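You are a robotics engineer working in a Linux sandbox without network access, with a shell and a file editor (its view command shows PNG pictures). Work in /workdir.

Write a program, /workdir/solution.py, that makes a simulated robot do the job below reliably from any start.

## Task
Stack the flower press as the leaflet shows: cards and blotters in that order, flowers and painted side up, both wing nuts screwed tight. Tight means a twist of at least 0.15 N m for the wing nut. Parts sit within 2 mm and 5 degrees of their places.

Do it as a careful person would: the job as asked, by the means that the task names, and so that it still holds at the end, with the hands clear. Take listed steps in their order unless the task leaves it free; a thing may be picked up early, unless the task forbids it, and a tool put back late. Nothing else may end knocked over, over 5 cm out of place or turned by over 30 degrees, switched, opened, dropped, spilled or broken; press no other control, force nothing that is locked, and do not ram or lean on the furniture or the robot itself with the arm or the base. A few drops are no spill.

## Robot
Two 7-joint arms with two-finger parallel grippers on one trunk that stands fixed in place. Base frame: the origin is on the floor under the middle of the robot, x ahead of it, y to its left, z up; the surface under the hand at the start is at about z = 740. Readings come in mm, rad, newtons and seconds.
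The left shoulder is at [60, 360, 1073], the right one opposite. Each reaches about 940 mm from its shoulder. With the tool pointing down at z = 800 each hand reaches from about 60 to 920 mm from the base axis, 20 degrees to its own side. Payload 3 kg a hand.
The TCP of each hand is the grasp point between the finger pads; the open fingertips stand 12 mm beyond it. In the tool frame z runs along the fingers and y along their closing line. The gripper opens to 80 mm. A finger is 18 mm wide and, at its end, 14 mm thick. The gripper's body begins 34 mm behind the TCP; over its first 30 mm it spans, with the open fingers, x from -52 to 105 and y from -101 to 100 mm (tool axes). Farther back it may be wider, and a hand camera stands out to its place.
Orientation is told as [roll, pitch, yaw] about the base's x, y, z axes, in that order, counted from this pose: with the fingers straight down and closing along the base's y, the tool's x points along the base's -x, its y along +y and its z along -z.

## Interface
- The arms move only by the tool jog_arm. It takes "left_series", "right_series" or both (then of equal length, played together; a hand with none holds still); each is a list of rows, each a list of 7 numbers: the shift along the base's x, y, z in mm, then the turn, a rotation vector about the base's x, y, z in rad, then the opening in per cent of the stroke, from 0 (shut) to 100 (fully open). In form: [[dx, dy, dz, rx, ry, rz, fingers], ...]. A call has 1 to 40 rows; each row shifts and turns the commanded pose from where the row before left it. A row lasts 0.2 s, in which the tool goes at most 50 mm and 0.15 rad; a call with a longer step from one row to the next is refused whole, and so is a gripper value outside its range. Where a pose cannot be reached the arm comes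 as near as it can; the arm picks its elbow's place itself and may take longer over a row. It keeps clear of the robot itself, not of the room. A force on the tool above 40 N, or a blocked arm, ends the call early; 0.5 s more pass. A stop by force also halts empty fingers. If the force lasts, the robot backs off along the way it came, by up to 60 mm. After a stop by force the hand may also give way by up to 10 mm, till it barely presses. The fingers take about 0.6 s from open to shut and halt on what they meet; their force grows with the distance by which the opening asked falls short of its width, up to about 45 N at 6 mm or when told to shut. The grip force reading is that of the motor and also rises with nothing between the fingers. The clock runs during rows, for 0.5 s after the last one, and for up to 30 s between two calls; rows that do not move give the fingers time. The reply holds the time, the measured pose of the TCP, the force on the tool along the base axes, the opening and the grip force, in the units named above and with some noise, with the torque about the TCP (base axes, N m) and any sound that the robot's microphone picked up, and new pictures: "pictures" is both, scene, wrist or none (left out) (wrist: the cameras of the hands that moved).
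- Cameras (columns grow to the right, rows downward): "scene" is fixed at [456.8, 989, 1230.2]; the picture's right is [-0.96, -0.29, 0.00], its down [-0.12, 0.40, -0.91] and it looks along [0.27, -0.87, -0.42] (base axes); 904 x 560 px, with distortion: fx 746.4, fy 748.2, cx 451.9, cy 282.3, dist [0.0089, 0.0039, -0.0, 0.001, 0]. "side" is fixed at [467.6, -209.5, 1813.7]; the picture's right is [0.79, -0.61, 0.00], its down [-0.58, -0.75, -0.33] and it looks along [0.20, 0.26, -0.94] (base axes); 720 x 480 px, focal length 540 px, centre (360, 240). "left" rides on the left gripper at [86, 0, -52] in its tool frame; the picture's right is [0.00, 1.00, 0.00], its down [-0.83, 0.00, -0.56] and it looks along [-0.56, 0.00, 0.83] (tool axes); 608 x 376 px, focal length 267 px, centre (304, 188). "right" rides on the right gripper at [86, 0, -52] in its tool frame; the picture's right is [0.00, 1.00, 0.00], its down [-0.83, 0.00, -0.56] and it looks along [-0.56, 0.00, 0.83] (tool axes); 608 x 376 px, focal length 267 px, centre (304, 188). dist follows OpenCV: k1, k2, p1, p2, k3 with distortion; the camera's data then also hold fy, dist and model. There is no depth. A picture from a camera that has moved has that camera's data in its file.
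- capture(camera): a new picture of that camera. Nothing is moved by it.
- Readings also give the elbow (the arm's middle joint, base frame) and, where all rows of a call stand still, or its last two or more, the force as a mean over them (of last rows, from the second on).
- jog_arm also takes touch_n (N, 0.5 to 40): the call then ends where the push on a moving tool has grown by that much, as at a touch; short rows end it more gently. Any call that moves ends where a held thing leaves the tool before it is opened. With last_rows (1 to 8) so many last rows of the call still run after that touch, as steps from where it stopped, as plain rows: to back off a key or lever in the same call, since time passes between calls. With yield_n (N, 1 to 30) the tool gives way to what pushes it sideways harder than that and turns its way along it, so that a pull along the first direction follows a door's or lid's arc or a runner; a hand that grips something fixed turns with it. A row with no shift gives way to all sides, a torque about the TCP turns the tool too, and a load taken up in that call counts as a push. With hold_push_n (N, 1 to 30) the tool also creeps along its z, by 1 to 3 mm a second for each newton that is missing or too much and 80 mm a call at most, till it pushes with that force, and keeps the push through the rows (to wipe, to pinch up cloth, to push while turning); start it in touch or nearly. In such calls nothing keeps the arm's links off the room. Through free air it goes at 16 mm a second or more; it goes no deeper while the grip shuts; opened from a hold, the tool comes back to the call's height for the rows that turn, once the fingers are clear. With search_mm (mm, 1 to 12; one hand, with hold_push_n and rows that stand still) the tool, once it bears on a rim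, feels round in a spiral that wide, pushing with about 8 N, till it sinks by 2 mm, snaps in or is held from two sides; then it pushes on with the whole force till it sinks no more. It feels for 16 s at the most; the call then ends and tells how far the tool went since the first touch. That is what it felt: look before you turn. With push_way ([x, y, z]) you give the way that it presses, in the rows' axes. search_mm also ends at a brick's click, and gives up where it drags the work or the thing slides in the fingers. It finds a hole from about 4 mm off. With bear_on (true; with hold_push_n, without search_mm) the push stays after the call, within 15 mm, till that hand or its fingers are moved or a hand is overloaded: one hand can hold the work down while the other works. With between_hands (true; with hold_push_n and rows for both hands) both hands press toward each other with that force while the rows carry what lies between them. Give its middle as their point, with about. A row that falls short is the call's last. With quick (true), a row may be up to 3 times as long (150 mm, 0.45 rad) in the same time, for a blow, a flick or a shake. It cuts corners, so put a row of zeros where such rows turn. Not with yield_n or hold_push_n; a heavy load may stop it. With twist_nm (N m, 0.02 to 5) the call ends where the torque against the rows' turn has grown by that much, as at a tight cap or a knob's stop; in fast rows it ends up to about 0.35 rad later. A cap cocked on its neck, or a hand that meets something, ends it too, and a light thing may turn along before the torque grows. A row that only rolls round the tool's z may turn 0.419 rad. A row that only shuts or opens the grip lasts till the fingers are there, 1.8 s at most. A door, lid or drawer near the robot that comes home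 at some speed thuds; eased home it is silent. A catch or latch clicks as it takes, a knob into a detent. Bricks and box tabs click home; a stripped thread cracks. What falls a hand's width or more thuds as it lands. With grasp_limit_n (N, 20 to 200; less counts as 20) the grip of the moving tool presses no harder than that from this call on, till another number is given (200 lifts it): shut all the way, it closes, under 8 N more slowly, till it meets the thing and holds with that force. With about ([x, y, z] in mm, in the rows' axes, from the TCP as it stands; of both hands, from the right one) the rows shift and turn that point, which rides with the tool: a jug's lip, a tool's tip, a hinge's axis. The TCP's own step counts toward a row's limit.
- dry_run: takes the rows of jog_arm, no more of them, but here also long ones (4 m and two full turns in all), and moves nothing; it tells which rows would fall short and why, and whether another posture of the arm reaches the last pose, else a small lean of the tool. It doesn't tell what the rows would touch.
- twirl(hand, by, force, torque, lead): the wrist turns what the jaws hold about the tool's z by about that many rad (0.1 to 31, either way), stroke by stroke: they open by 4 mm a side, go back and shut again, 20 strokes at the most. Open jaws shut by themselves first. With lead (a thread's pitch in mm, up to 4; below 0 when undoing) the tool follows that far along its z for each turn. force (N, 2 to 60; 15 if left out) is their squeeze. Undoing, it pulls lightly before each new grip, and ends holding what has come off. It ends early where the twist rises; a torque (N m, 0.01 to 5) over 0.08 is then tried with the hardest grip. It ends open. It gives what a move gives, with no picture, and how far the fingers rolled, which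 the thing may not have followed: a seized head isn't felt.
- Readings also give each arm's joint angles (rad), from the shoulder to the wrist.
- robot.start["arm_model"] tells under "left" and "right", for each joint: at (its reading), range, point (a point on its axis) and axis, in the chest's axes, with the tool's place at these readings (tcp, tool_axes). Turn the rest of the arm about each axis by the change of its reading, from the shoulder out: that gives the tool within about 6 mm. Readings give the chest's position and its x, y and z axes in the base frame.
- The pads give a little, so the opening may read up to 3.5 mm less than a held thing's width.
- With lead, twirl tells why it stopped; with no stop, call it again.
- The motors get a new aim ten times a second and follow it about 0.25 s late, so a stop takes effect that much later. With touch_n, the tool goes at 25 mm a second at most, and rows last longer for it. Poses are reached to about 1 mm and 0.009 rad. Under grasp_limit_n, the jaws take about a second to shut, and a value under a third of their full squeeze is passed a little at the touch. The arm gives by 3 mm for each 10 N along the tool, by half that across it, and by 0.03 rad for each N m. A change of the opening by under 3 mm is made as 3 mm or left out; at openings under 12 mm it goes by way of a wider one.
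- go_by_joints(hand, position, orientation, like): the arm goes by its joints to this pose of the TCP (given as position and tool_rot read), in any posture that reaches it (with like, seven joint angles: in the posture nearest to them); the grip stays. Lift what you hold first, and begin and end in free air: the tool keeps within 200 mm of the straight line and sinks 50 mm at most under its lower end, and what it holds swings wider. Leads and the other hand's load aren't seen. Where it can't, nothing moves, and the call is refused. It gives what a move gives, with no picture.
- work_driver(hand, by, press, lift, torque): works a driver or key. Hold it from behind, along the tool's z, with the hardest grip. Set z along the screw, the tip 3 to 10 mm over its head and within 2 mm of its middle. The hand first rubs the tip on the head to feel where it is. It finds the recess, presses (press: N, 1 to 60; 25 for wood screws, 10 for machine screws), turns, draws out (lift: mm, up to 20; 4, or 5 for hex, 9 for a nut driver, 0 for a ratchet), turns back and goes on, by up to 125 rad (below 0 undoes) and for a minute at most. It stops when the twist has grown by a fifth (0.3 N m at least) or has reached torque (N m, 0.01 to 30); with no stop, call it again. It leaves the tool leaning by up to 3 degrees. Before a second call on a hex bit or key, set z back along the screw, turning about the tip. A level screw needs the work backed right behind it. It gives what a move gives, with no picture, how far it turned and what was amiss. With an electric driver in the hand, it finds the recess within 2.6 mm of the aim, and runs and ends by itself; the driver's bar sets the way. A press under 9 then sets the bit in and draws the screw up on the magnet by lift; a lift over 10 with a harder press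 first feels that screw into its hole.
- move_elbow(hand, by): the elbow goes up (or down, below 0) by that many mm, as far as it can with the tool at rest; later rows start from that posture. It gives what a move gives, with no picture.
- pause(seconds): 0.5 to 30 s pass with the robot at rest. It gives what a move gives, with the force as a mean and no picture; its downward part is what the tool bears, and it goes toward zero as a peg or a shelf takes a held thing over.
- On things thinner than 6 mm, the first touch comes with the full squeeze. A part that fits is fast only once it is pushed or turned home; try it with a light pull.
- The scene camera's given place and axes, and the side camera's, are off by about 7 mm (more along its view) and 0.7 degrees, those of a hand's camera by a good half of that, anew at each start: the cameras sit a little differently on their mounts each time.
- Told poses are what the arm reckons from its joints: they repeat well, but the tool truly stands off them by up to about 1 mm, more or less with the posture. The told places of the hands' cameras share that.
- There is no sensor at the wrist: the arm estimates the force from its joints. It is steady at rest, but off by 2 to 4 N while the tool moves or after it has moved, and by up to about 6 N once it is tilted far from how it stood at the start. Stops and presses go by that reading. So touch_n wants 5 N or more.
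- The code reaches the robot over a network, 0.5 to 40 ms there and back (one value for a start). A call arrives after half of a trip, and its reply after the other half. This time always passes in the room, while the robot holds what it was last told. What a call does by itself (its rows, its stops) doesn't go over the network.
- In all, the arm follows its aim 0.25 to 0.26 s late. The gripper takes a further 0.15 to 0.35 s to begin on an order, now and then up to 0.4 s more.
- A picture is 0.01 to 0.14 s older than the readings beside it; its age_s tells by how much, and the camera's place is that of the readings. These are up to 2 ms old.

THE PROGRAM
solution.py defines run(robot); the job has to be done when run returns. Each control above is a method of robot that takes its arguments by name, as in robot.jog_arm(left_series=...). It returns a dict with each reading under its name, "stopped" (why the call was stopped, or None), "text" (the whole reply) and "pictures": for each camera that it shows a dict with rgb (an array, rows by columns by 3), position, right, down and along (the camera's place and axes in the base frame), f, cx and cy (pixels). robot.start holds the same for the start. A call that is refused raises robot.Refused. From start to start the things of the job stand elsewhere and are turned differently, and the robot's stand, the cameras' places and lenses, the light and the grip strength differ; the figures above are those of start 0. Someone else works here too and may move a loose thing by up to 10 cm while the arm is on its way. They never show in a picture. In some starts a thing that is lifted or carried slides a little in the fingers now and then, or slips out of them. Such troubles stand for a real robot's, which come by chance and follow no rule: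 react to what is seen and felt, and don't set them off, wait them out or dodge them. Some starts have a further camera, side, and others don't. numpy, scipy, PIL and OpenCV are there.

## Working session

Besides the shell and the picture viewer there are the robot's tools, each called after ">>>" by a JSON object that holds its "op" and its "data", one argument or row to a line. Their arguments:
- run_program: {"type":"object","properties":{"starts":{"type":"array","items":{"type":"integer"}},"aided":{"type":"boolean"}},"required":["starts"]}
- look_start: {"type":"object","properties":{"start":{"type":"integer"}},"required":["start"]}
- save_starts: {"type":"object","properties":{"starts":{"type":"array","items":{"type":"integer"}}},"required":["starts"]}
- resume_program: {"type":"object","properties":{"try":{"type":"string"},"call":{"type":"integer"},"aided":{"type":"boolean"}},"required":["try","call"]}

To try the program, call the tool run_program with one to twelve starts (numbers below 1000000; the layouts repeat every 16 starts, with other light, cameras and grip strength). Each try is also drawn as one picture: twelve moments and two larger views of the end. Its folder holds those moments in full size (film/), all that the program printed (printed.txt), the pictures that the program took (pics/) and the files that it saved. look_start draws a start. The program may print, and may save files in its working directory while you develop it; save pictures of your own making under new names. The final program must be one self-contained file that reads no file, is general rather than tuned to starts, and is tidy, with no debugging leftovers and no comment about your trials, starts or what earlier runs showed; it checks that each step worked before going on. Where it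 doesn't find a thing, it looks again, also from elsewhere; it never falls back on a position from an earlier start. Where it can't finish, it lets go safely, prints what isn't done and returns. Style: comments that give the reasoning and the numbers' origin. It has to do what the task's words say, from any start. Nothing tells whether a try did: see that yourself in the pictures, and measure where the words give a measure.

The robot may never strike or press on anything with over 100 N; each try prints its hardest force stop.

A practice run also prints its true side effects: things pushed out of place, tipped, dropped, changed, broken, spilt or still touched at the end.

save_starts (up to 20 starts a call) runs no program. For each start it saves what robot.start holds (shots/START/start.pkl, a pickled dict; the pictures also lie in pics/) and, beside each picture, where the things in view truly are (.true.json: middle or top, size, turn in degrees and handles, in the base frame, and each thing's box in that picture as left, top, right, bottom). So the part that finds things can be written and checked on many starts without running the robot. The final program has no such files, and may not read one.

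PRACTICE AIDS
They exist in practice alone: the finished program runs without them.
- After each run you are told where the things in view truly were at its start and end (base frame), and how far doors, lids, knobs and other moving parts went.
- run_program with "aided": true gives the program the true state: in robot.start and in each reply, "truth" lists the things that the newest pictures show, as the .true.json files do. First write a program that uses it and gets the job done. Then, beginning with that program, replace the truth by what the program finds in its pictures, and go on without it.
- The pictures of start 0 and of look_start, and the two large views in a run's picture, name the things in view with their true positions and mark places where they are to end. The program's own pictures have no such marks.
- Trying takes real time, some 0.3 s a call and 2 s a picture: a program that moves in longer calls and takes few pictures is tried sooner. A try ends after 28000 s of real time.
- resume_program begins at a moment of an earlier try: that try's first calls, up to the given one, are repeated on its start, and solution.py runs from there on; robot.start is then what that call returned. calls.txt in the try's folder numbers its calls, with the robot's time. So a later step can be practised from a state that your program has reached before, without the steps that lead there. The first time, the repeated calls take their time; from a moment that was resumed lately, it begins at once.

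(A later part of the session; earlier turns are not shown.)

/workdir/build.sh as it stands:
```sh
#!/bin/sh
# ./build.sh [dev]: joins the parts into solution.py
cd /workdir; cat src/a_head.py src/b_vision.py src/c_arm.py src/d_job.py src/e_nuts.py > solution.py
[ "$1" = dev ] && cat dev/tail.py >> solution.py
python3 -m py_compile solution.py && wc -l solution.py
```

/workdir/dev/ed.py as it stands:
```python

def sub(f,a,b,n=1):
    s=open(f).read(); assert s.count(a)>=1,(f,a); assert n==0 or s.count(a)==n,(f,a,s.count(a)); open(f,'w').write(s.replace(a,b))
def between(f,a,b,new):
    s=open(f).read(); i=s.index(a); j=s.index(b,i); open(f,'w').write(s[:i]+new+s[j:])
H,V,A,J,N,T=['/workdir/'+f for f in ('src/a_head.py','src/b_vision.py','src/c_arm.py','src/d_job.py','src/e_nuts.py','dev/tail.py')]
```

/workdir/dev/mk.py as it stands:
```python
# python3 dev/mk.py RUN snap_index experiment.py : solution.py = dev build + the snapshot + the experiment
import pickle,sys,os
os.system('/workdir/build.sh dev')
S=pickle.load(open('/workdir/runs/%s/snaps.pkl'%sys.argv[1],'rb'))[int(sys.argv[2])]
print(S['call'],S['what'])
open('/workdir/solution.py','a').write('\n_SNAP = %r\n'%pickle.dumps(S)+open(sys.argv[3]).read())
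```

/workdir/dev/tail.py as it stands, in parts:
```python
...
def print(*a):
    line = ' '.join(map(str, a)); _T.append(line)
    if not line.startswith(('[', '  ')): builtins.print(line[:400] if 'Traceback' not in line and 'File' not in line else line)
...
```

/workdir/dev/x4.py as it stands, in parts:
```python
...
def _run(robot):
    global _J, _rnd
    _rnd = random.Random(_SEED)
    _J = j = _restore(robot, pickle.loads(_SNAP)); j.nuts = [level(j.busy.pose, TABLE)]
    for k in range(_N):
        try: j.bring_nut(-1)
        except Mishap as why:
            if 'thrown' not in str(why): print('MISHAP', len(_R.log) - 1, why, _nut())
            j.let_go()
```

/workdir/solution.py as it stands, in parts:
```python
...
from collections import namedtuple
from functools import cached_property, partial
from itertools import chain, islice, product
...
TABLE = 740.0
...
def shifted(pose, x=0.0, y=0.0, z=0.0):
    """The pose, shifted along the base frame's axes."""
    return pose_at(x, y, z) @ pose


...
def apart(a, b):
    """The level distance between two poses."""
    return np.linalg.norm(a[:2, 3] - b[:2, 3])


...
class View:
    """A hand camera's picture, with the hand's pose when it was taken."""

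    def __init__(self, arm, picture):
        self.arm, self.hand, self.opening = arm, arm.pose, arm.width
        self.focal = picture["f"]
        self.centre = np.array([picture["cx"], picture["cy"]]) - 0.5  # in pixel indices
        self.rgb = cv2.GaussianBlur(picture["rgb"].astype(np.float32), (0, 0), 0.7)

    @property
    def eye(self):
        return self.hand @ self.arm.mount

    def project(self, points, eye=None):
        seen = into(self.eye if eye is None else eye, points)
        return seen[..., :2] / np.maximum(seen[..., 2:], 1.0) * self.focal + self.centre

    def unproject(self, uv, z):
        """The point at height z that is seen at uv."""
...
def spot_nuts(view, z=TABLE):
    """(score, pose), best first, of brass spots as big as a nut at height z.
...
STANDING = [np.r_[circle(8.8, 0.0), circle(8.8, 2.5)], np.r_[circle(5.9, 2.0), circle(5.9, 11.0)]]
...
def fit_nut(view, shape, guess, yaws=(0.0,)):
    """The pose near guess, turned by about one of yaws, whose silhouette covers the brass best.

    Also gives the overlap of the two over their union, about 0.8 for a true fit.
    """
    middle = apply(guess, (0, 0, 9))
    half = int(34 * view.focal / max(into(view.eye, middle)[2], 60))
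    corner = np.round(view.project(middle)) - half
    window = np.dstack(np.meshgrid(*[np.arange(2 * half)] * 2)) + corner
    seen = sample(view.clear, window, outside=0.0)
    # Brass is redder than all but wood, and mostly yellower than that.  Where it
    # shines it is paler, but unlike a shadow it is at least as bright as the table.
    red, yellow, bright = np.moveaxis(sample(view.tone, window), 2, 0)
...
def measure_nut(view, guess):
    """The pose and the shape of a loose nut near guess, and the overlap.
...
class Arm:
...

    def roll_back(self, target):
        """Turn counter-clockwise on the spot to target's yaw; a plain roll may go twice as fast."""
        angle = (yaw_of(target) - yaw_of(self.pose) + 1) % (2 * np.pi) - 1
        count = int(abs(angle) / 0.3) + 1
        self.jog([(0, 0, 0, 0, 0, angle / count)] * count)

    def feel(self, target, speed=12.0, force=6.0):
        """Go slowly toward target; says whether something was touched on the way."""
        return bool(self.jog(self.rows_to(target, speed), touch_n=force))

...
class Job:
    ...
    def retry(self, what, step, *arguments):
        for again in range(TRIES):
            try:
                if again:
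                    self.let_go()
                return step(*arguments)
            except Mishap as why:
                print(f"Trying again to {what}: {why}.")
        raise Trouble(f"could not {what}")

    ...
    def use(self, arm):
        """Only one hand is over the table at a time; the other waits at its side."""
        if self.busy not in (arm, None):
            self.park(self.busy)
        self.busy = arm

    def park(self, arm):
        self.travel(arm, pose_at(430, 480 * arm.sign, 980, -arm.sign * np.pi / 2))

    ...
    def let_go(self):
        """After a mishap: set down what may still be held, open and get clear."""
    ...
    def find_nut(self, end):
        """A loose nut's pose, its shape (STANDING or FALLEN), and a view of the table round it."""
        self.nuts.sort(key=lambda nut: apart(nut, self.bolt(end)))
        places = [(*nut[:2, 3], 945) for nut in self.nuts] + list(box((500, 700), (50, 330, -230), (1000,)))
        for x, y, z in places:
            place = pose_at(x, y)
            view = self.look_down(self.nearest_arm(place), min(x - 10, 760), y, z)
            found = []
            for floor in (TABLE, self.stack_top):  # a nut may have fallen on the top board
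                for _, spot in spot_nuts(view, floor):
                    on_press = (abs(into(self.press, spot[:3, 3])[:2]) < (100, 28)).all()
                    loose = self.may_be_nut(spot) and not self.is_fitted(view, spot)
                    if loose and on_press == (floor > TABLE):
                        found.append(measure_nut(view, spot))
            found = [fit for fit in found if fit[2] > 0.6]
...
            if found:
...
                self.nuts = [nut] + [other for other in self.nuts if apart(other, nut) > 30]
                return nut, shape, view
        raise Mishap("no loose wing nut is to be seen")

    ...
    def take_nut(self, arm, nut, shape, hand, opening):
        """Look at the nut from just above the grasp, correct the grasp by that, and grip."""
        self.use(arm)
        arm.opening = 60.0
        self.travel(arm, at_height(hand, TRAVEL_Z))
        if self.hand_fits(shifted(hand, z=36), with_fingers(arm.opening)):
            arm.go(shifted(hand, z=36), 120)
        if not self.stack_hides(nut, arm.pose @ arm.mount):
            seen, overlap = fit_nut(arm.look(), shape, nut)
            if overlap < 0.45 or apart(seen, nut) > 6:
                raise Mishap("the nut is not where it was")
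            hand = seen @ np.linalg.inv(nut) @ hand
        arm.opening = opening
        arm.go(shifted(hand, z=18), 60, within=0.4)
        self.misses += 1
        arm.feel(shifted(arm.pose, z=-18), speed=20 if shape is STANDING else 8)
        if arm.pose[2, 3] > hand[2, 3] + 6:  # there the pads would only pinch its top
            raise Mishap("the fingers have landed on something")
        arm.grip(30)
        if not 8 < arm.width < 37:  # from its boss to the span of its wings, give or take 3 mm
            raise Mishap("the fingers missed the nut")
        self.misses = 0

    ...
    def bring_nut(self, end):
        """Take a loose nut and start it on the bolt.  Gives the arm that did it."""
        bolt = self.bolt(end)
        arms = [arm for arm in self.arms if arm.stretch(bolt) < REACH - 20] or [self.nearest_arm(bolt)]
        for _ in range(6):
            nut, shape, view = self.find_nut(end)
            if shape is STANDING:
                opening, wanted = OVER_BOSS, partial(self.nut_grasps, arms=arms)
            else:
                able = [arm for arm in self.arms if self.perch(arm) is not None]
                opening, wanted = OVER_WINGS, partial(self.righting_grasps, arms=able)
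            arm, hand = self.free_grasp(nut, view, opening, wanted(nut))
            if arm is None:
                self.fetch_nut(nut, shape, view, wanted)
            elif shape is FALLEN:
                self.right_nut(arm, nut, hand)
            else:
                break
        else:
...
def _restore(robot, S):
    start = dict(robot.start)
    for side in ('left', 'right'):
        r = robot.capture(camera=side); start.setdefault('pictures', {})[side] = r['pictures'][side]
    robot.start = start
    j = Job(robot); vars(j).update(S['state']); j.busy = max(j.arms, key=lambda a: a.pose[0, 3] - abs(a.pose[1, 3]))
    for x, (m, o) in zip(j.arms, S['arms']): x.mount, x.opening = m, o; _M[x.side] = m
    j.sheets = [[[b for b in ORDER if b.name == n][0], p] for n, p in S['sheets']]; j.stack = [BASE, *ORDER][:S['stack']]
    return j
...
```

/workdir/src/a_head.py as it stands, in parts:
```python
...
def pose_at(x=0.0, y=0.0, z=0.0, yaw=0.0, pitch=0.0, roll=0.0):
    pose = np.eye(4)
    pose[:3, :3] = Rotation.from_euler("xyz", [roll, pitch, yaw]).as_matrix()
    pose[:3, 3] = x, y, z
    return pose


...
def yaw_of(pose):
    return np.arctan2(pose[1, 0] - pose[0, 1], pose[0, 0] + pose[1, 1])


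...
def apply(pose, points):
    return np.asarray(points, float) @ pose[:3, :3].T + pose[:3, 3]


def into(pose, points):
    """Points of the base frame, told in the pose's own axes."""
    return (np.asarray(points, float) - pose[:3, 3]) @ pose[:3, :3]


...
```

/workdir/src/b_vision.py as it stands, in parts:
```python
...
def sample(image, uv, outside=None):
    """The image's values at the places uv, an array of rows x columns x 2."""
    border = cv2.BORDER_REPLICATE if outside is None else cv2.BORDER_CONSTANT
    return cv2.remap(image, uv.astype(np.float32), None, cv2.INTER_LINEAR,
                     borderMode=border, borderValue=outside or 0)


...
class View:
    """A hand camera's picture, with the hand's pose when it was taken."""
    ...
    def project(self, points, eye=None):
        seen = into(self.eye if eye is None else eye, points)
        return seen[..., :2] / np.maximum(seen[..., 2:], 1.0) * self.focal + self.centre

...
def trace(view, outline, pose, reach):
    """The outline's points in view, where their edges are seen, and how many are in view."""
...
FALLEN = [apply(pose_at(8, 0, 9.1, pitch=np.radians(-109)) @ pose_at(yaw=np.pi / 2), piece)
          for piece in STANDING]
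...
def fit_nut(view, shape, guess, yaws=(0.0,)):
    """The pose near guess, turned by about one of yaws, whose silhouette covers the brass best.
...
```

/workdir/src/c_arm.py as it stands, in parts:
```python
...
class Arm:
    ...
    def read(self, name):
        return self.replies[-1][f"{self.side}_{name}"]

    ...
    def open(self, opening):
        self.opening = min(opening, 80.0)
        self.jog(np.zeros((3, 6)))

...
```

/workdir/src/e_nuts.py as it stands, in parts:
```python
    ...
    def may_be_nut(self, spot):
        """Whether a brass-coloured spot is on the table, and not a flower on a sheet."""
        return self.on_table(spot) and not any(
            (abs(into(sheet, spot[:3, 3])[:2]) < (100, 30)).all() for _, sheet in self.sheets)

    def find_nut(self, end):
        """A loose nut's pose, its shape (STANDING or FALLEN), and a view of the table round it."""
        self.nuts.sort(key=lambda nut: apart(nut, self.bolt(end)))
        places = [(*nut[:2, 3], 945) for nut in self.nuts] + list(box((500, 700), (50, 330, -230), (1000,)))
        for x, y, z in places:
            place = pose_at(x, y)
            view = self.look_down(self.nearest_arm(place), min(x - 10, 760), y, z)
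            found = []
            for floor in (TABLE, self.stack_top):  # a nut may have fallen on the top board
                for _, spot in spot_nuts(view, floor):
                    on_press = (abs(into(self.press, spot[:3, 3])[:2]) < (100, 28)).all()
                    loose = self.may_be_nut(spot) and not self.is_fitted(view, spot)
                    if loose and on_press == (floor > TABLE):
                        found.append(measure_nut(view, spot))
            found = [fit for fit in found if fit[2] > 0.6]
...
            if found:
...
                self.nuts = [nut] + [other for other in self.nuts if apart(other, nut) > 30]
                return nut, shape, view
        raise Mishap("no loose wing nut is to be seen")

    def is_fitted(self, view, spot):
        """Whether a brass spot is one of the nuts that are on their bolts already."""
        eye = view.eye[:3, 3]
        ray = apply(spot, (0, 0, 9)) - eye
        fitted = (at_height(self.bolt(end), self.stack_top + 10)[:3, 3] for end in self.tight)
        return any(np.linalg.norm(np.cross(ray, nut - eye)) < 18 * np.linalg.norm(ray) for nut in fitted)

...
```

```bash
cd /workdir && cat > dev/t_fall.py <<'E'
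import cv2,json,pickle,numpy as np,importlib.util,types,sys,glob
spec=importlib.util.spec_from_file_location('s','/workdir/dev/plain.py'); S=importlib.util.module_from_spec(spec); spec.loader.exec_module(S)
def views(run):
    L=pickle.load(open('/workdir/runs/%s/log.pkl'%run,'rb')); M=pickle.load(open('/workdir/runs/%s/mounts.pkl'%run,'rb'))
    caps=[(i,kw['camera'],r) for i,(n,kw,r) in enumerate(L) if n=='capture' and kw['camera']!='scene']
    P=[p for p in sorted(glob.glob('/workdir/runs/%s/pics/*.png'%run),key=lambda p:int(p.split('/')[-1].split('_')[0])) if 'scene' not in p and 'side' not in p][-len(caps):]
    for (i,side,r),p in zip(caps,P):
        assert side in p,(i,side,p)
        arm=types.SimpleNamespace(pose=S.pose_at(*r[side+'_position'],*r[side+'_tool_rot'][::-1]),width=r[side+'_grip_width'],mount=M[side])
        pic=dict(r['pictures'][side],rgb=cv2.imread(p)[...,::-1])
        T=r.get('truth') or []; T=T['things'] if isinstance(T,dict) else T
        yield i,S.View(arm,pic),[t for t in T if 'nut' in t['name']]
def crop(v,pose,shape,size=300):
    mid=S.apply(pose,(0,0,9)); half=int(34*v.focal/max(S.into(v.eye,mid)[2],60)); c=np.round(v.project(mid))-half
    w=np.dstack(np.meshgrid(*[np.arange(2*half)]*2))+c; k=size/(2*half)
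    im=cv2.resize(S.sample(v.rgb,w),(size,size),interpolation=cv2.INTER_CUBIC).clip(0,255).astype(np.uint8)[...,::-1].copy()
    for pc in shape: cv2.polylines(im,[cv2.convexHull(np.int32((v.project(S.apply(pose,pc))-c+.5)*k))],True,(255,0,0),1)
    return im
if __name__=='__main__':
    G={109:(740.4,297.9,159.1),112:(740.4,297.9,159.1),192:(599.8,289.8,-116.3),195:(599.8,289.8,-116.3),204:(588.3,289.5,-91.2),64:(574,-98.4,-81),141:(759.8,290.4,89.6),143:(759.8,290.4,89.6),144:(759.8,290.4,89.6),67:(574,-98.4,-81),66:(574,-98.4,-81)}
    out=[]
    for i,v,T in views('046_start132'):
        if i in G:
            x,y,a=G[i]; p,q=S.fit_nut(v,S.FALLEN,S.pose_at(x,y,740,np.radians(a))); print(i,p[:2,3].round(1),round(np.degrees(S.yaw_of(p))),round(q,2),[(t['centre'],t['yaw']) for t in T if t['centre'][2]<780])
            out.append(crop(v,p,S.FALLEN))
    out+= [np.zeros_like(out[0])]*(-len(out)%4)
    cv2.imwrite('/workdir/dev/o.png',np.vstack([np.hstack(out[k:k+4]) for k in range(0,len(out),4)]))
E
cat src/a_head.py src/b_vision.py src/c_arm.py src/d_job.py src/e_nuts.py > dev/plain.py; python3 dev/t_fall.py
```

```text
Traceback (most recent call last):
  File "/workdir/dev/t_fall.py", line 22, in <module>
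    for i,v,T in views('046_start132'):
                 ~~~~~^^^^^^^^^^^^^^^^
  File "/workdir/dev/t_fall.py", line 9, in views
    arm=types.SimpleNamespace(pose=S.pose_at(*r[side+'_position'],*r[side+'_tool_rot'][::-1]),width=r[side+'_grip_width'],mount=M[side])
                                              ~^^^^^^^^^^^^^^^^^^
KeyError: 'left_position'
```

View /workdir/dev/o.png

```text
The path /workdir/dev/o.png does not exist. Please provide a valid path.
```

```bash
cd /workdir && python3 - <<'E'
exec(open('/workdir/dev/ed.py').read())
f='/workdir/dev/t_fall.py'
sub(f,"        arm=types.SimpleNamespace(pose=S.pose_at(*r[side+'_position'],*r[side+'_tool_rot'][::-1]),width=r[side+'_grip_width'],mount=M[side])",
"        q=next(x[2] for x in L[i::-1] if side+'_position' in x[2])\n        arm=types.SimpleNamespace(pose=S.pose_at(*q[side+'_position'],*q[side+'_tool_rot'][::-1]),width=q[side+'_grip_width'],mount=M[side])")
E
python3 dev/t_fall.py
```

```text
64 [574.  -98.5] -81 0.72 [([575.0, -98.0, 746.0], -172.0)]
67 [574.  -98.3] -80 0.74 [([575.0, -98.0, 746.0], -172.0)]
109 [740.3 297.8] 159 0.66 [([743.0, 298.0, 746.0], -108.0)]
112 [742.9 296.1] 168 0.74 [([743.0, 298.0, 746.0], -108.0)]
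141 [759.8 290.4] 90 0.61 [([761.0, 290.0, 746.0], -179.0)]
144 [760.6 289.6] 93 0.72 [([761.0, 290.0, 746.0], -179.0)]
192 [599.8 289.8] -116 0.65 [([602.0, 291.0, 746.0], 154.0)]
195 [601.3 290.7] -118 0.74 [([602.0, 291.0, 746.0], 154.0)]
204 [588.3 289.5] -91 0.58 [([590.0, 291.0, 746.0], 178.0)]
```

View /workdir/dev/o.png

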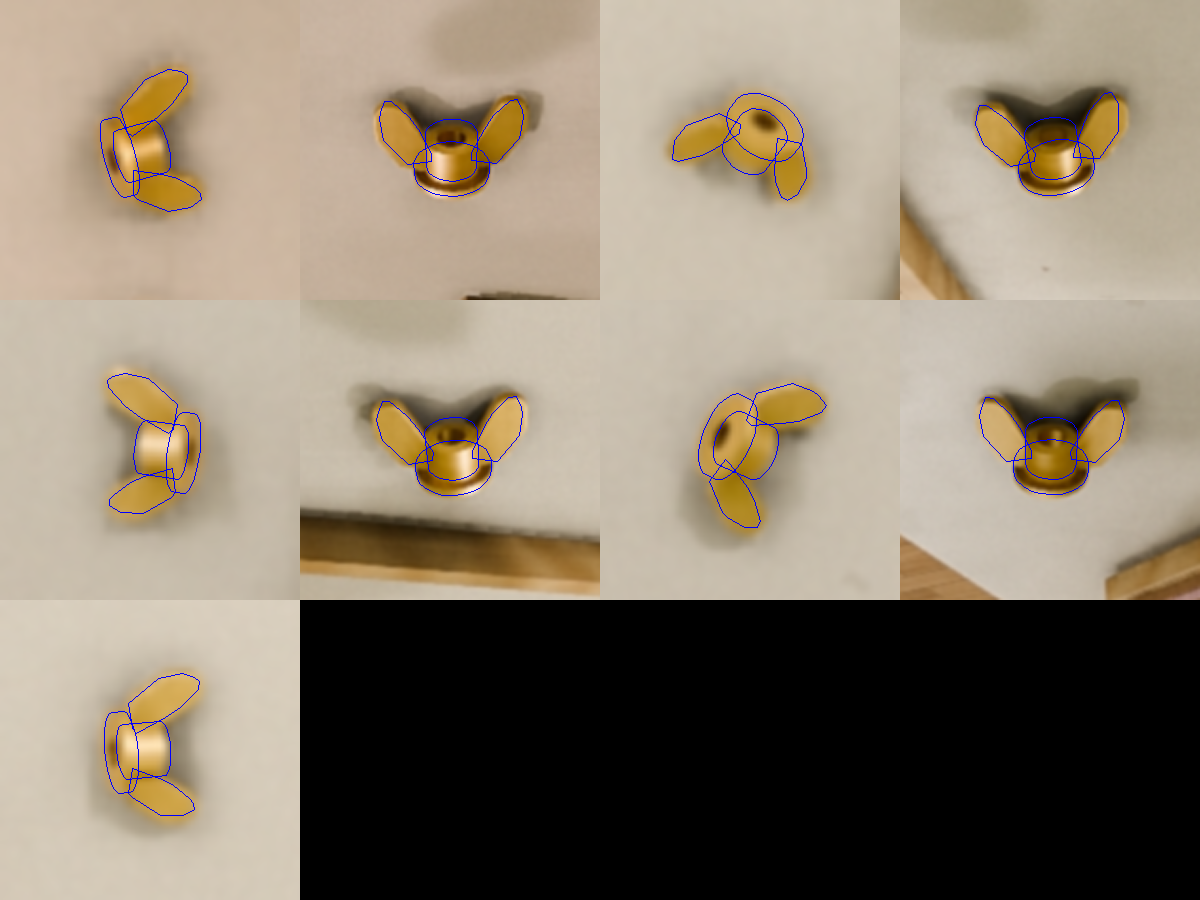

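```bash
cd /workdir && grep -l THROWN runs/*/trace.txt | while read f; do echo "$f thrown $(grep -c ^THROWN $f) righted $(grep -c ^RIGHTED $f) missed $(grep -c 'missed the nut' $f) slipped $(grep -c 'slipped' $f) unseen $(grep -c 'no loose' $f) other $(grep ^MISHAP $f | grep -v -c -E 'missed|slipped|no loose')"; done; echo natural:; grep -c right_nut runs/04[0-5]*/trace.txt | grep -v :0; python3 - <<'E'
import re,glob,numpy as np,pickle
q=[(m[1],float(m[2])) for f in glob.glob('/workdir/runs/04[0-5]*/trace.txt') for m in re.finditer(r'measure_nut .* (up|FALLEN) q(\S+)',open(f).read())]
print(np.histogram([x for _,x in q],np.arange(0.2,1.0,0.05))[0], 'from 0.20 by 0.05')
# righting grasps: height, width after
for f in sorted(glob.glob('/workdir/runs/*/log.pkl')):
    try: t=open(f.replace('log.pkl','trace.txt')).read()
    except: continue
    if 'THROWN' not in t and 'right_nut' not in t: continue
    L=pickle.load(open(f,'rb')); s=''
    for i,(n,kw,r) in enumerate(L[:-1]):
        if kw.get('grasp_limit_n')==30:
            h=[k for k in kw if 'series' in k][0].split('_')[0]; z=r[h+'_position'][2]; tl=np.hypot(*r[h+'_tool_rot'][:2])
            if z<757 and (abs(tl-.25)<.03 or z<755.8 and tl<.03):
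                nx=L[i+1][2]; s+=' %s%.1f:%.1f%s'%('R' if tl>.2 else 'f',z-740,r[h+'_grip_width'],'!' if 'left the' in (nx.get('stopped') or '') else '')
    print(f.split('/')[3],s)
E
```

```text
runs/030_start25/trace.txt thrown 4 righted 6 missed 0 slipped 0 unseen 6 other 0
runs/034_start25/trace.txt thrown 12 righted 9 missed 0 slipped 0 unseen 0 other 0
runs/046_start132/trace.txt thrown 3 righted 2 missed 3 slipped 1 unseen 4 other 1
natural:
[ 15  92  71  14   6   0   1   0   2   3  12  81 174   6   0] from 0.20 by 0.05
030_start25  R14.4:32.9 R14.5:32.9 R14.3:32.9 f14.7:32.6 R14.7:32.9 f14.9:32.9
031_start25  f14.4:32.9 f13.9:32.9 f15.5:15.5
032_start25 
034_start25  R15.0:32.9 R14.5:32.9 R16.0:32.9 f14.6:32.9 R15.5:32.9 R15.7:32.9 R15.7:32.9 R15.4:32.9 R16.0:32.9 f15.0:33.3 R15.1:32.9
035_start20  f14.7:11.2 R14.7:33.2
046_start132  R15.4:33.1 R15.0:7.9 f14.0:32.9 R16.0:32.9! R15.5:33.1 R15.7:7.9 f14.4:31.7 R16.1:0.0
```

```bash
cd /workdir && grep -E "measure_nut.*q0\.(4[3-9]|5|6[0-4])" runs/04[0-5]*/trace.txt | cut -c6-120; python3 - <<'E'
exec(open('/workdir/dev/ed.py').read())
sub(N,'''            found = [fit for fit in found if fit[2] > 0.6]
''','''            found = [fit for fit in found if fit[2] > 0.52]  # wood and flowers come to 0.45 at most
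''')
sub(N,'''        arm.feel(shifted(arm.pose, z=-18), speed=20 if shape is STANDING else 8)
''','''        if shape is STANDING:
            arm.feel(shifted(arm.pose, z=-18), speed=20)
        else:  # its wing tips lie so low that the fingertips must go down till they touch
            arm.feel(shifted(arm.pose, z=-22), speed=6, force=5)
''')
sub(V,'''    Also gives the overlap of the two over their union, about 0.8 for a true fit.
''','''    Also gives the overlap of the two over their union: about 0.8 for a true
    fit, and from afar 0.6 for a fallen nut.
''')
E
python3 dev/mk.py 045_start132 10 dev/x4.py && printf "\n_SEED='f1'\n_N=12\n" >> solution.py
```

```text
041_start111/trace.txt:[445 t741] measure_nut (584.4,-29.5,740.0 y-86.9 t0.0) FALLEN q0.54
043_start120/trace.txt:[216 t326] measure_nut (820.5,148.4,740.0 y151.9 t0.0) up q0.64
043_start120/trace.txt:[216 t326] measure_nut (819.8,148.4,740.0 y-28.4 t0.0) up q0.64
1823 solution.py
399 screw a wing nut on
```

>>> {"op": "resume_program", "data": {
  "try": "045_start132",
  "call": 399,
  "aided": true
}}

```text
start 132: the program ran to its end; ended at 1264 s after 359 calls; force stops 0; side effects: fp nut1 on the floor; picture: runs/047_start132/film.png
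truly, at the start (base frame, mm): press base middle [703.0, 132.0, 768.0], turned -69.0 degrees; press card middle [633.0, 431.0, 756.0], turned -102.0 degrees; pansy blotter middle [812.0, -190.0, 755.0], turned -99.0 degrees; press card middle [717.0, 414.0, 756.0], turned -101.0 degrees; fern blotter middle [643.0, -158.0, 755.0], turned -100.0 degrees; press card middle [802.0, 398.0, 756.0], turned -100.0 degrees; daisy blotter middle [727.0, -174.0, 755.0], turned -102.0 degrees; press card middle [886.0, 382.0, 756.0], turned -99.0 degrees; top board middle [896.0, -206.0, 759.0], turned -101.0 degrees; wing nut middle [573.0, 117.0, 750.0], turned -22.0 degrees; wing nut middle [662.0, -10.0, 750.0], turned 54.0 degrees; drying rest middle [760.0, 406.0, 747.0], turned -101.0 degrees
truly, at the end (base frame, mm): press base middle [646.0, 123.0, 768.0], turned -66.0 degrees; press card middle [646.0, 123.0, 754.0], turned -66.0 degrees; pansy blotter middle [647.0, 123.0, 757.0], turned -66.0 degrees; press card middle [646.0, 122.0, 761.0], turned -66.0 degrees; fern blotter middle [647.0, 123.0, 764.0], turned -66.0 degrees; press card middle [646.0, 123.0, 768.0], turned -66.0 degrees; daisy blotter middle [646.0, 123.0, 771.0], turned -66.0 degrees; press card middle [646.0, 123.0, 775.0], turned -66.0 degrees; top board middle [646.0, 123.0, 782.0], turned -66.0 degrees; wing nut middle [613.0, 198.0, 797.0], turned 43.0 degrees; wing nut middle [561.0, 468.0, 10.0], turned -146.0 degrees; drying rest middle [770.0, -182.0, 747.0], turned -101.0 degrees; drying rest middle [760.0, 406.0, 747.0], turned -101.0 degrees
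FETCHED 21 [([662.0, -40.0, 750.0], 54.0, 0)]
THROWN 39 [([549.0, 15.0, 746.0], -165.0, 115)] [-66. 125.]
FETCHED 57 [([580.0, -88.0, 746.0], -172.0, 115)]
RIGHTED 78 [([619.0, 136.0, 797.0], 91.0, 0)] [615. 135.]
THROWN 97 [([750.0, 294.0, 746.0], -136.0, 109)] [ 120. -164.]
FETCHED 115 [([751.0, 294.0, 746.0], -91.0, 109)]
RIGHTED 131 [([640.0, 81.0, 797.0], -36.0, 0)] [639.  75.]
THROWN 150 [([600.0, 292.0, 746.0], 155.0, 109)] [173. -23.]
RIGHTED 165 [([642.0, 80.0, 797.0], 136.0, 0)] [639.  75.]
THROWN 183 [([573.0, 104.0, 746.0], -15.0, 109)] [ 8. 70.]
FETCHED 203 [([742.0, 176.0, 746.0], -12.0, 109)]
RIGHTED 222 [([642.0, 81.0, 797.0], -35.0, 0)] [639.  75.]
THROWN 239 [([561.0, 468.0, 10.0], -146.0, 0)] [351. -51.]
MISHAP 256 no loose wing nut is to be seen [([561.0, 468.0, 10.0], -146.0, 0)]
MISHAP 273 no loose wing nut is to be seen [([561.0, 468.0, 10.0], -146.0, 0)]
MISHAP 290 no loose wing nut is to be seen [([561.0, 468.0, 10.0], -146.0, 0)]
MISHAP 307 no loose wing nut is to be seen [([561.0, 468.0, 10.0], -146.0, 0)]
MISHAP 324 no loose wing nut is to be seen [([561.0, 468.0, 10.0], -146.0, 0)]
MISHAP 341 no loose wing nut is to be seen [([561.0, 468.0, 10.0], -146.0, 0)]
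MISHAP 358 no loose wing nut is to be seen [([561.0, 468.0, 10.0], -146.0, 0)]
END t=1264 calls=360
```

```bash
cd /workdir && grep -E "^\[4[3-7][0-9] |Trying" runs/041_start111/trace.txt | grep -v -E "q0\.[0-4]" | cut -c1-110 | head -12; python3 dev/mk.py 043_start127 10 dev/x4.py && printf "\n_SEED='f2'\n_N=10\n" >> solution.py
```

```text
Trying again to screw a wing nut on: it slipped out of the fingers.
[440 t730] measure_stack right top board (667.9,-54.1,786.4 y-0.1 t0.0)
[442 t733] nut_on_bolt None turned 0.0
[445 t741] measure_nut (657.3,126.7,740.0 y43.4 t0.0) up q0.83
[445 t741] measure_nut (657.2,126.7,740.0 y43.4 t0.0) up q0.83
[445 t741] measure_nut (584.4,-29.5,740.0 y-86.9 t0.0) FALLEN q0.54
[466 t777] turn_nut False turned 1.00 [749.8 -54.6 809.6] [-0.1  0.3  0.8]
[469 t780] nut_on_bolt (750.5,-53.6,791.9 y-66.5 t0.0) turned 1.0
[476 t796] turn_nut False turned 2.00 [750.8 -53.9 810.1] [ 0.  -0.1  0.6]
1823 solution.py
394 screw a wing nut on
```

```bash
cd /workdir && python3 - <<'E'
exec(open('/workdir/dev/ed.py').read())
between(N,'''            found = []
            for floor in (TABLE''','''            self.nuts = [other for other in self.nuts if apart(other, place)''','''            # A nut may have fallen on the top board.  Wood and flowers overlap with one by 0.45 or less.
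            fits = [measure_nut(view, spot) for z in (TABLE, self.stack_top) for _, spot in spot_nuts(view, z)
                    if self.is_borne(spot) and self.may_be_nut(spot) and not self.is_fitted(view, spot)]
            found = [fit for fit in fits if fit[2] > 0.52 and self.is_borne(fit[0])]
''')
sub(N,'''    def is_fitted(self, view, spot):''','''    def is_borne(self, nut):
        """Whether a nut's height suits its place: on the stack within its rim, else on the table."""
        return (abs(into(self.press, nut[:3, 3])[:2]) < (100, 28)).all() == (nut[2, 3] > TABLE)

    def is_fitted(self, view, spot):''')
E
sed -n 8,38p src/e_nuts.py; awk 'length>110{print FILENAME":"FNR": "$0}' src/*.py; python3 dev/mk.py 043_start127 10 dev/x4.py && printf "\n_SEED='f2'\n_N=10\n" >> solution.py
```

```text
    def find_nut(self, end):
        """A loose nut's pose, its shape (STANDING or FALLEN), and a view of the table round it."""
        self.nuts.sort(key=lambda nut: apart(nut, self.bolt(end)))
        places = [(*nut[:2, 3], 945) for nut in self.nuts] + list(box((500, 700), (50, 330, -230), (1000,)))
        for x, y, z in places:
            place = pose_at(x, y)
            view = self.look_down(self.nearest_arm(place), min(x - 10, 760), y, z)
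            # A nut may have fallen on the top board.  Wood and flowers overlap with one by 0.45 or less.
            fits = [measure_nut(view, spot) for z in (TABLE, self.stack_top) for _, spot in spot_nuts(view, z)
                    if self.is_borne(spot) and self.may_be_nut(spot) and not self.is_fitted(view, spot)]
            found = [fit for fit in fits if fit[2] > 0.52 and self.is_borne(fit[0])]
            self.nuts = [other for other in self.nuts if apart(other, place) > 1]
            if found:
                nut, shape, _ = max(found, key=lambda fit: fit[2] - min(apart(fit[0], place), 60) / 400)
                self.nuts = [nut] + [other for other in self.nuts if apart(other, nut) > 30]
                return nut, shape, view
        raise Mishap("no loose wing nut is to be seen")

    def is_borne(self, nut):
        """Whether a nut's height suits its place: on the stack within its rim, else on the table."""
        return (abs(into(self.press, nut[:3, 3])[:2]) < (100, 28)).all() == (nut[2, 3] > TABLE)

    def is_fitted(self, view, spot):
        """Whether a brass spot is one of the nuts that are on their bolts already."""
        eye = view.eye[:3, 3]
        ray = apply(spot, (0, 0, 9)) - eye
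        fitted = (at_height(self.bolt(end), self.stack_top + 10)[:3, 3] for end in self.tight)
        return any(np.linalg.norm(np.cross(ray, nut - eye)) < 18 * np.linalg.norm(ray) for nut in fitted)

    def nut_grasps(self, nut, arms, opening=OVER_BOSS, height=NUT_GRIP, turns=(0,), leans=(0,)):
        """(arm, hand pose) for all grasps of the nut that are in reach and hit nothing."""
1823 solution.py
394 screw a wing nut on
```

>>> {"op": "resume_program", "data": {
  "try": "043_start127",
  "call": 394,
  "aided": true
}}

```text
start 127: the program ran to its end; ended at 1170 s after 344 calls; force stops 0; side effects: none; picture: runs/048_start127/film.png
truly, at the start (base frame, mm): press base middle [749.0, -27.0, 768.0], turned -2.0 degrees; press card middle [507.0, 256.0, 756.0], turned -92.0 degrees; pansy blotter middle [722.0, -259.0, 755.0], turned -80.0 degrees; press card middle [593.0, 254.0, 756.0], turned -91.0 degrees; fern blotter middle [552.0, -285.0, 755.0], turned -80.0 degrees; press card middle [679.0, 253.0, 756.0], turned -90.0 degrees; daisy blotter middle [637.0, -272.0, 755.0], turned -82.0 degrees; press card middle [765.0, 251.0, 756.0], turned -89.0 degrees; top board middle [807.0, -246.0, 759.0], turned -81.0 degrees; wing nut middle [836.0, 126.0, 750.0], turned 58.0 degrees; wing nut middle [581.0, 22.0, 750.0], turned 34.0 degrees; drying rest middle [680.0, -266.0, 747.0], turned -81.0 degrees
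truly, at the end (base frame, mm): press base middle [670.0, -57.0, 768.0], turned -3.0 degrees; press card middle [670.0, -57.0, 754.0], turned -3.0 degrees; pansy blotter middle [669.0, -56.0, 757.0], turned 177.0 degrees; press card middle [669.0, -57.0, 761.0], turned -3.0 degrees; fern blotter middle [669.0, -56.0, 764.0], turned 177.0 degrees; press card middle [669.0, -57.0, 768.0], turned -3.0 degrees; daisy blotter middle [670.0, -57.0, 771.0], turned 177.0 degrees; press card middle [670.0, -56.0, 775.0], turned -3.0 degrees; top board middle [669.0, -57.0, 782.0], turned 177.0 degrees; wing nut middle [620.0, -127.0, 746.0], turned 163.0 degrees; wing nut middle [588.0, -53.0, 797.0], turned -163.0 degrees; drying rest middle [680.0, -266.0, 747.0], turned -81.0 degrees; leaflet middle [985.0, 27.0, 873.0], turned -87.0 degrees; drying rest middle [636.0, 253.0, 747.0], turned -91.0 degrees
FETCHED 26 [([688.0, 78.0, 750.0], 23.0, 0)]
THROWN 45 [([603.0, 78.0, 750.0], -44.0, 0)] [  73. -131.]
THROWN 65 [([617.0, -195.0, 746.0], 130.0, 115)] [ 45. 141.]
MISHAP 80 the fingers have landed on something [([617.0, -195.0, 746.0], 130.0, 115)]
MISHAP 95 the right arm can't get there [([617.0, -195.0, 746.0], 130.0, 115)]
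MISHAP 113 the right arm can't get there [([617.0, -195.0, 746.0], 130.0, 115)]
FETCHED 135 [([605.0, -182.0, 746.0], 126.0, 115)]
FETCHED 157 [([592.0, -168.0, 746.0], 125.0, 109)]
RIGHTED 177 [([709.0, -74.0, 797.0], 17.0, 0)] [710. -78.]
MISHAP 201 the right arm can't get there [([710.0, -74.0, 797.0], 17.0, 0)]
THROWN 219 [([582.0, -142.0, 750.0], 31.0, 0)] [83. 90.]
FETCHED 238 [([537.0, -172.0, 750.0], 31.0, 0)]
THROWN 255 [([630.0, -135.0, 746.0], -177.0, 115)] [35. 80.]
FETCHED 274 [([633.0, 59.0, 746.0], -177.0, 109)]
RIGHTED 289 [([691.0, -42.0, 797.0], -18.0, 0)] [692. -38.]
THROWN 307 [([586.0, -163.0, 746.0], 137.0, 109)] [ 78. 110.]
RIGHTED 324 [([709.0, -73.0, 797.0], 21.0, 0)] [710. -78.]
THROWN 344 [([620.0, -127.0, 746.0], 163.0, 115)] [45. 73.]
END t=1170 calls=345
```

```bash
cd /workdir && python3 - <<'E'
import pickle,numpy as np,importlib.util
L=pickle.load(open('runs/048_start127/log.pkl','rb'))
for a,b in ((72,81),(85,90),(103,107),(189,195)):
    for i in range(a,b):
        n,kw,r=L[i]
        if n!='jog_arm': print(i,n); continue
        h=[k for k in kw if 'series' in k][0].split('_')[0]; s=np.array(kw[h+'_series'])
        print(i,h[0],s[:,:6].sum(0).round(2).tolist(),r[h+'_position'],r[h+'_tool_rot'],'J',np.round(r[h+'_joint angles'],2).tolist()[3:],(r['stopped'] or '')[:10])
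    print()
print(L[89][2]['text'][:420])
E
```

```text
72 r [182.36, 283.69, -144.6, 0.25, -0.11, -0.82] [612.3, -196.7, 835.0] [0.003, -0.247, 0.742] J [2.22, -0.8, 0.36, 0.05] 
73 r [-0.54, 0.89, -43.7, -0.0, -0.0, 0.0] [611.0, -195.2, 790.3] [0.0, -0.255, 0.749] J [2.16, -1.03, 0.33, 0.21] 
74 capture
75 r [0.21, -4.61, -17.0, -0.0, 0.0, -0.02] [610.9, -200.5, 773.9] [0.0, -0.255, 0.733] J [2.14, -1.13, 0.34, 0.27] 
76 r [0.31, 0.69, -0.6, -0.0, 0.0, 0.0] [612.5, -199.8, 773.0] [-0.005, -0.246, 0.735] J [2.13, -1.16, 0.37, 0.29] 
77 r [-1.29, -0.01, 0.3, 0.01, 0.0, -0.0] [610.4, -199.5, 772.9] [0.008, -0.25, 0.731] J [2.13, -1.17, 0.38, 0.29] 
78 r [0.81, -0.31, 0.4, -0.01, -0.01, 0.0] [611.2, -199.3, 774.2] [0.0, -0.253, 0.733] J [2.13, -1.21, 0.39, 0.31] 
79 r [0.01, -0.51, -0.9, -0.0, 0.0, 0.0] [611.1, -200.4, 773.1] [-0.005, -0.246, 0.735] J [2.12, -1.24, 0.42, 0.33] 
80 r [0.0, 0.0, -22.0, 0.0, 0.0, 0.0] [611.5, -200.6, 768.0] [-0.005, -0.246, 0.735] J [2.11, -1.3, 0.46, 0.35] stopped in

85 r [-67.5, 65.69, 84.6, -0.0, 0.0, 0.0] [539.5, -124.5, 1030.0] [0.002, -0.003, 0.0] J [2.16, -0.46, 1.04, 0.79] 
86 capture
87 r [77.54, -67.99, -195.0, 0.0, 0.0, -1.44] [617.2, -193.0, 835.6] [-0.007, 0.002, -1.436] J [2.07, -0.52, 0.66, 2.07] 
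88 r [-0.16, 0.51, -45.1, -0.0, -0.01, -0.0] [616.9, -194.3, 813.8] [-0.004, 0.009, -1.436] J [2.07, -0.53, 0.61, 2.08] 
89 r [0.14, 1.81, -23.3, -0.01, -0.01, -0.0] [618.0, -194.6, 803.2] [-0.01, 0.012, -1.421] J [2.06, -0.55, 0.61, 2.07] 

103 r [0.39, 0.58, -44.5, 0.0, 0.0, -0.0] [617.1, -194.1, 802.9] [-0.005, 0.002, -1.41] J [2.06, -0.58, 0.61, 2.08] 
104 r [0.09, 1.18, -12.4, -0.0, -0.01, -0.0] [617.9, -195.0, 791.9] [-0.005, 0.017, -1.402] J [2.05, -0.59, 0.59, 2.07] 
105 capture
106 r [0.3, 2.51, -19.4, -0.02, -0.01, -0.15] [617.9, -194.9, 791.9] [-0.005, 0.017, -1.402] J [2.05, -0.59, 0.59, 2.07] 

189 r [0.0, 0.0, 66.7, 0.0, 0.0, 0.0] [710.0, -74.1, 869.2] [0.0, 0.002, 0.256] J [1.46, -0.99, 1.18, 0.63] 
190 r [-137.61, 121.07, 10.8, 0.0, 0.48, 0.5] [634.8, -8.8, 875.6] [0.078, 0.239, 0.548] J [1.35, -1.34, 1.74, 0.54] 
191 r [-62.41, 55.77, 4.4, 0.02, 0.23, 0.22] [634.4, -9.2, 875.6] [0.078, 0.237, 0.546] J [1.35, -1.34, 1.74, 0.54] 
192 r [-62.01, 56.17, 4.4, 0.02, 0.23, 0.22] [634.2, -8.7, 875.6] [0.084, 0.243, 0.553] J [1.35, -1.31, 1.72, 0.53] 
193 r [-61.81, 55.67, 4.4, 0.02, 0.22, 0.22] [633.0, -8.2, 875.6] [0.084, 0.243, 0.553] J [1.35, -1.31, 1.72, 0.53] 
194 r [-60.61, 55.17, 4.4, 0.02, 0.22, 0.22] [631.7, -7.8, 875.5] [0.091, 0.247, 0.565] J [1.35, -1.3, 1.73, 0.52] 

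time_s: 793.2
left_position: [429.5, 479.9, 980.0]
left_tool_rot: [0.0, 0.0, -1.574]
left_contact_force: [-2.4, 0.7, 0.9]
left_wrist_torque: [-0.12, -0.32, -0.14]
left_grip_width: 79.8
left_grasp_force: 0.0
left_joint angles: [-0.469, -0.354, 0.162, 2.698, 0.079, 0.794, -1.948]
left_elbow: [36.0, 333.1, 1398.1]
right_position: [618.0, -194.6, 803.2]
right_tool_rot: [-0.01, 0.012, -1.421]
right_contact_force: [0.7, 0.
```

```bash
cd /workdir && python3 - <<'E'
import pickle,numpy as np
L=pickle.load(open('runs/048_start127/log.pkl','rb'))
for i in (88,106,190,191):
    t=L[i][2]['text']; print(i,[l[:330] for l in t.split('\n') if not l.startswith(('left_','chest','time_s','right_pos','right_tool','right_con','right_wr','right_gr'))])
print([j['range'] for j in L[0][2]['arm_model']['right']['joints']] if 'arm_model' in L[0][2] else list(L[0][2]))
import glob
# how often the same happens in whole runs
n=0
for f in sorted(glob.glob('runs/04[0-5]*/log.pkl')):
    M=pickle.load(open(f,'rb'))
    k=[i for i,(nm,kw,r) in enumerate(M) if nm=='jog_arm' and not r['stopped'] and any(w in r['text'] for w in ('short','not be reached','itself'))]
    if k: print(f.split('/')[1],k[:8],end='; ')
E
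```

```text
88 ['right_joint angles: [2.857, -0.604, -2.581, 2.07, -0.534, 0.614, 2.079]', 'right_elbow: [300.0, -385.0, 1293.0]', 'right hand out of reach, approached as far as the arm can: row 2 (row 2: joint 1, 7 at its end (1 is at the shoulder); short by 23.0 mm and 0.017 rad)', "right joints allow a turn about the tool's z of: [0.0, -6.109]"]
106 ['right_joint angles: [2.85, -0.663, -2.587, 2.051, -0.586, 0.59, 2.072]', 'right_elbow: [312.0, -390.1, 1279.0]', 'right hand out of reach, approached as far as the arm can: row 1 (row 1: joint 1, 7 at its end (1 is at the shoulder); short by 11.0 mm and 0.087 rad)', "right joints allow a turn about the tool's z of: [0.0, -5.934]"]
190 ['right_joint angles: [2.857, -1.529, -1.578, 1.347, -1.34, 1.742, 0.541]', 'right_elbow: [385.9, -370.0, 1086.2]', 'right hand out of reach, approached as far as the arm can: row 5 (row 5: joint 1 at its end (1 is at the shoulder); short by 16.0 mm and 0.052 rad)', "right joints allow a turn about the tool's z of: [1.396, -4.189]"]
191 ['right_joint angles: [2.854, -1.529, -1.578, 1.353, -1.34, 1.738, 0.543]', 'right_elbow: [385.9, -371.1, 1086.0]', 'right hand out of reach, approached as far as the arm can: row 1 (row 1: joint 1 at its end (1 is at the shoulder); short by 20.0 mm and 0.07 rad)', "right joints allow a turn about the tool's z of: [1.396, -4.189]"]Traceback (most recent call last):
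  File "<stdin>", line 5, in <module>
KeyError: 'joints'
```

```bash
cd /workdir && python3 - <<'E'
import pickle,numpy as np,glob
L=pickle.load(open('runs/048_start127/log.pkl','rb'))
print([(i,)+tuple(np.round(r['right_joint angles'][:3],1).tolist()) for i,(n,kw,r) in enumerate(L[:135]) if 'right_series' in kw and len(kw['right_series'])>6])
for f in sorted(glob.glob('runs/04[0-5]*/log.pkl')):
    M=pickle.load(open(f,'rb')); R=[r for n,kw,r in M if 'left_joint angles' in r]
    mx=[np.abs([r[s+'_joint angles'] for r in R]).max(0)[0] for s in ('left','right')]
    k=sum('out of reach' in r['text'] for r in R)
    print(f.split('/')[1][9:],'%.1f %.1f'%tuple(mx),k or '',end='| ')
m=M[0][2]['arm_model']['right']; print(); print(str(m)[:100], [k for k in m] if isinstance(m,dict) else '')
E
```

```text
[(4, 2.6, -0.7, -2.0), (6, 1.0, -1.2, -1.2), (31, 0.8, 1.0, -0.4), (40, 0.9, 1.0, -0.4), (41, 0.7, 0.9, -0.3), (46, 0.4, -0.4, -0.7), (50, 0.9, 0.8, -0.2), (60, 0.9, 0.7, -0.2), (61, 1.0, 0.5, -0.6), (66, 1.2, 0.3, -0.9), (68, 0.8, -0.7, -1.1), (72, 2.6, -0.6, -2.4), (80, 2.5, -0.9, -2.3), (83, 2.3, -0.6, -1.9), (87, 2.8, -0.6, -2.5), (98, 2.3, -0.6, -1.9), (102, 2.8, -0.6, -2.5), (116, 2.4, -0.5, -2.0), (120, 2.4, -0.9, -2.0), (128, 2.5, -1.0, -2.2), (130, 2.4, -0.9, -2.0), (132, 2.5, -1.0, -2.2)]
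100 0.9 1.3 | 101 0.8 1.1 | 102 1.0 1.2 | 103 0.8 1.2 | 96 0.9 1.2 | 97 1.0 1.2 | 98 0.8 1.0 | 99 0.9 1.1 | 104 0.8 1.2 | 105 0.9 1.4 | 106 0.7 1.4 | 107 1.2 2.8 | 108 0.9 1.2 | 109 1.0 1.3 | 110 0.8 1.4 | 111 1.1 2.8 | 112 0.8 1.3 | 113 0.9 1.3 | 114 0.7 1.0 | 115 0.8 1.2 | 116 0.9 1.3 | 117 0.8 1.1 | 118 0.9 1.3 | 119 0.8 1.2 | 120 0.9 2.1 | 121 0.7 1.3 | 122 0.8 1.2 | 123 1.2 2.8 | 124 0.9 1.3 | 125 1.0 1.4 | 126 0.9 1.4 | 127 0.8 2.8 | 116 1.0 1.1 | 132 1.1 1.3 | 15620 2.3 1.2 | 
{'at': [0.24382, -0.12706, 0.08954, 2.47261, 0.01606, 0.79674, 0.32201], 'range': [[-2.86234, 2.8623 ['at', 'range', 'point', 'axis', 'slides', 'tcp', 'tool_axes']
```

```bash
cd /workdir && python3 - <<'E'
exec(open('/workdir/dev/ed.py').read())
sub(H,'from functools import','from contextlib import suppress\nfrom functools import')
sub(A,'''    def roll_back(self, target):''','''    def unwind(self):
        """With the hand where it is, go back to the posture in which the arm began, if it can."""
        with suppress(self.robot.Refused):
            self.replies[:] = [self.robot.go_by_joints(
                hand=self.side, position=self.read("position"), orientation=self.read("tool_rot"),
                like=self.robot.start[f"{self.side}_joint angles"])]

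    def roll_back(self, target):''')
sub(J,'''                if again:
                    self.let_go()
''','''                if again:
                    self.let_go()
                    self.ease_arms()
''')
sub(J,'''    @property
    def stack_top(self):''','''    def ease_arms(self):
        """Joints 1 and 3 may drift against each other till the first is at its end, 2.86 rad."""
        for arm in self.arms:
            if abs(arm.read("joint angles")[0]) > 2:
                self.use(arm)
                self.park(arm)  # there the hand has room to swing
                arm.unwind()

    @property
    def stack_top(self):''')
f='/workdir/dev/x4.py'
sub(f,"            j.let_go()\n","            j.let_go()\n            if 'thrown' not in str(why):\n                b=[a.read('joint angles')[0] for a in j.arms]; j.ease_arms(); print('EASED',b,[a.read('joint angles') for a in j.arms if a is j.busy])\n")
sub(T,"    robot.start = start\n","    robot.start = start\n    for side, q in (('left', [0.124, 0.131, 0.099, 1.888, -0.014, 1.122, 0.227]), ('right', [0.04, -0.009, 0.01, 2.327, 0.0, 0.824, 0.051])): _Q[side] = q\n")
sub(T,"    j = Job(robot); vars(j)","    j = Job(robot); robot.start = {**start, **{s + '_joint angles': q for s, q in _Q.items()}}; vars(j)")
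sub(T,"_M = {}\n","_M = {}; _Q = {}\n")
E
python3 dev/mk.py 043_start127 10 dev/x4.py && printf "\n_SEED='f2'\n_N=7\n" >> solution.py
```

```text
1841 solution.py
394 screw a wing nut on
```

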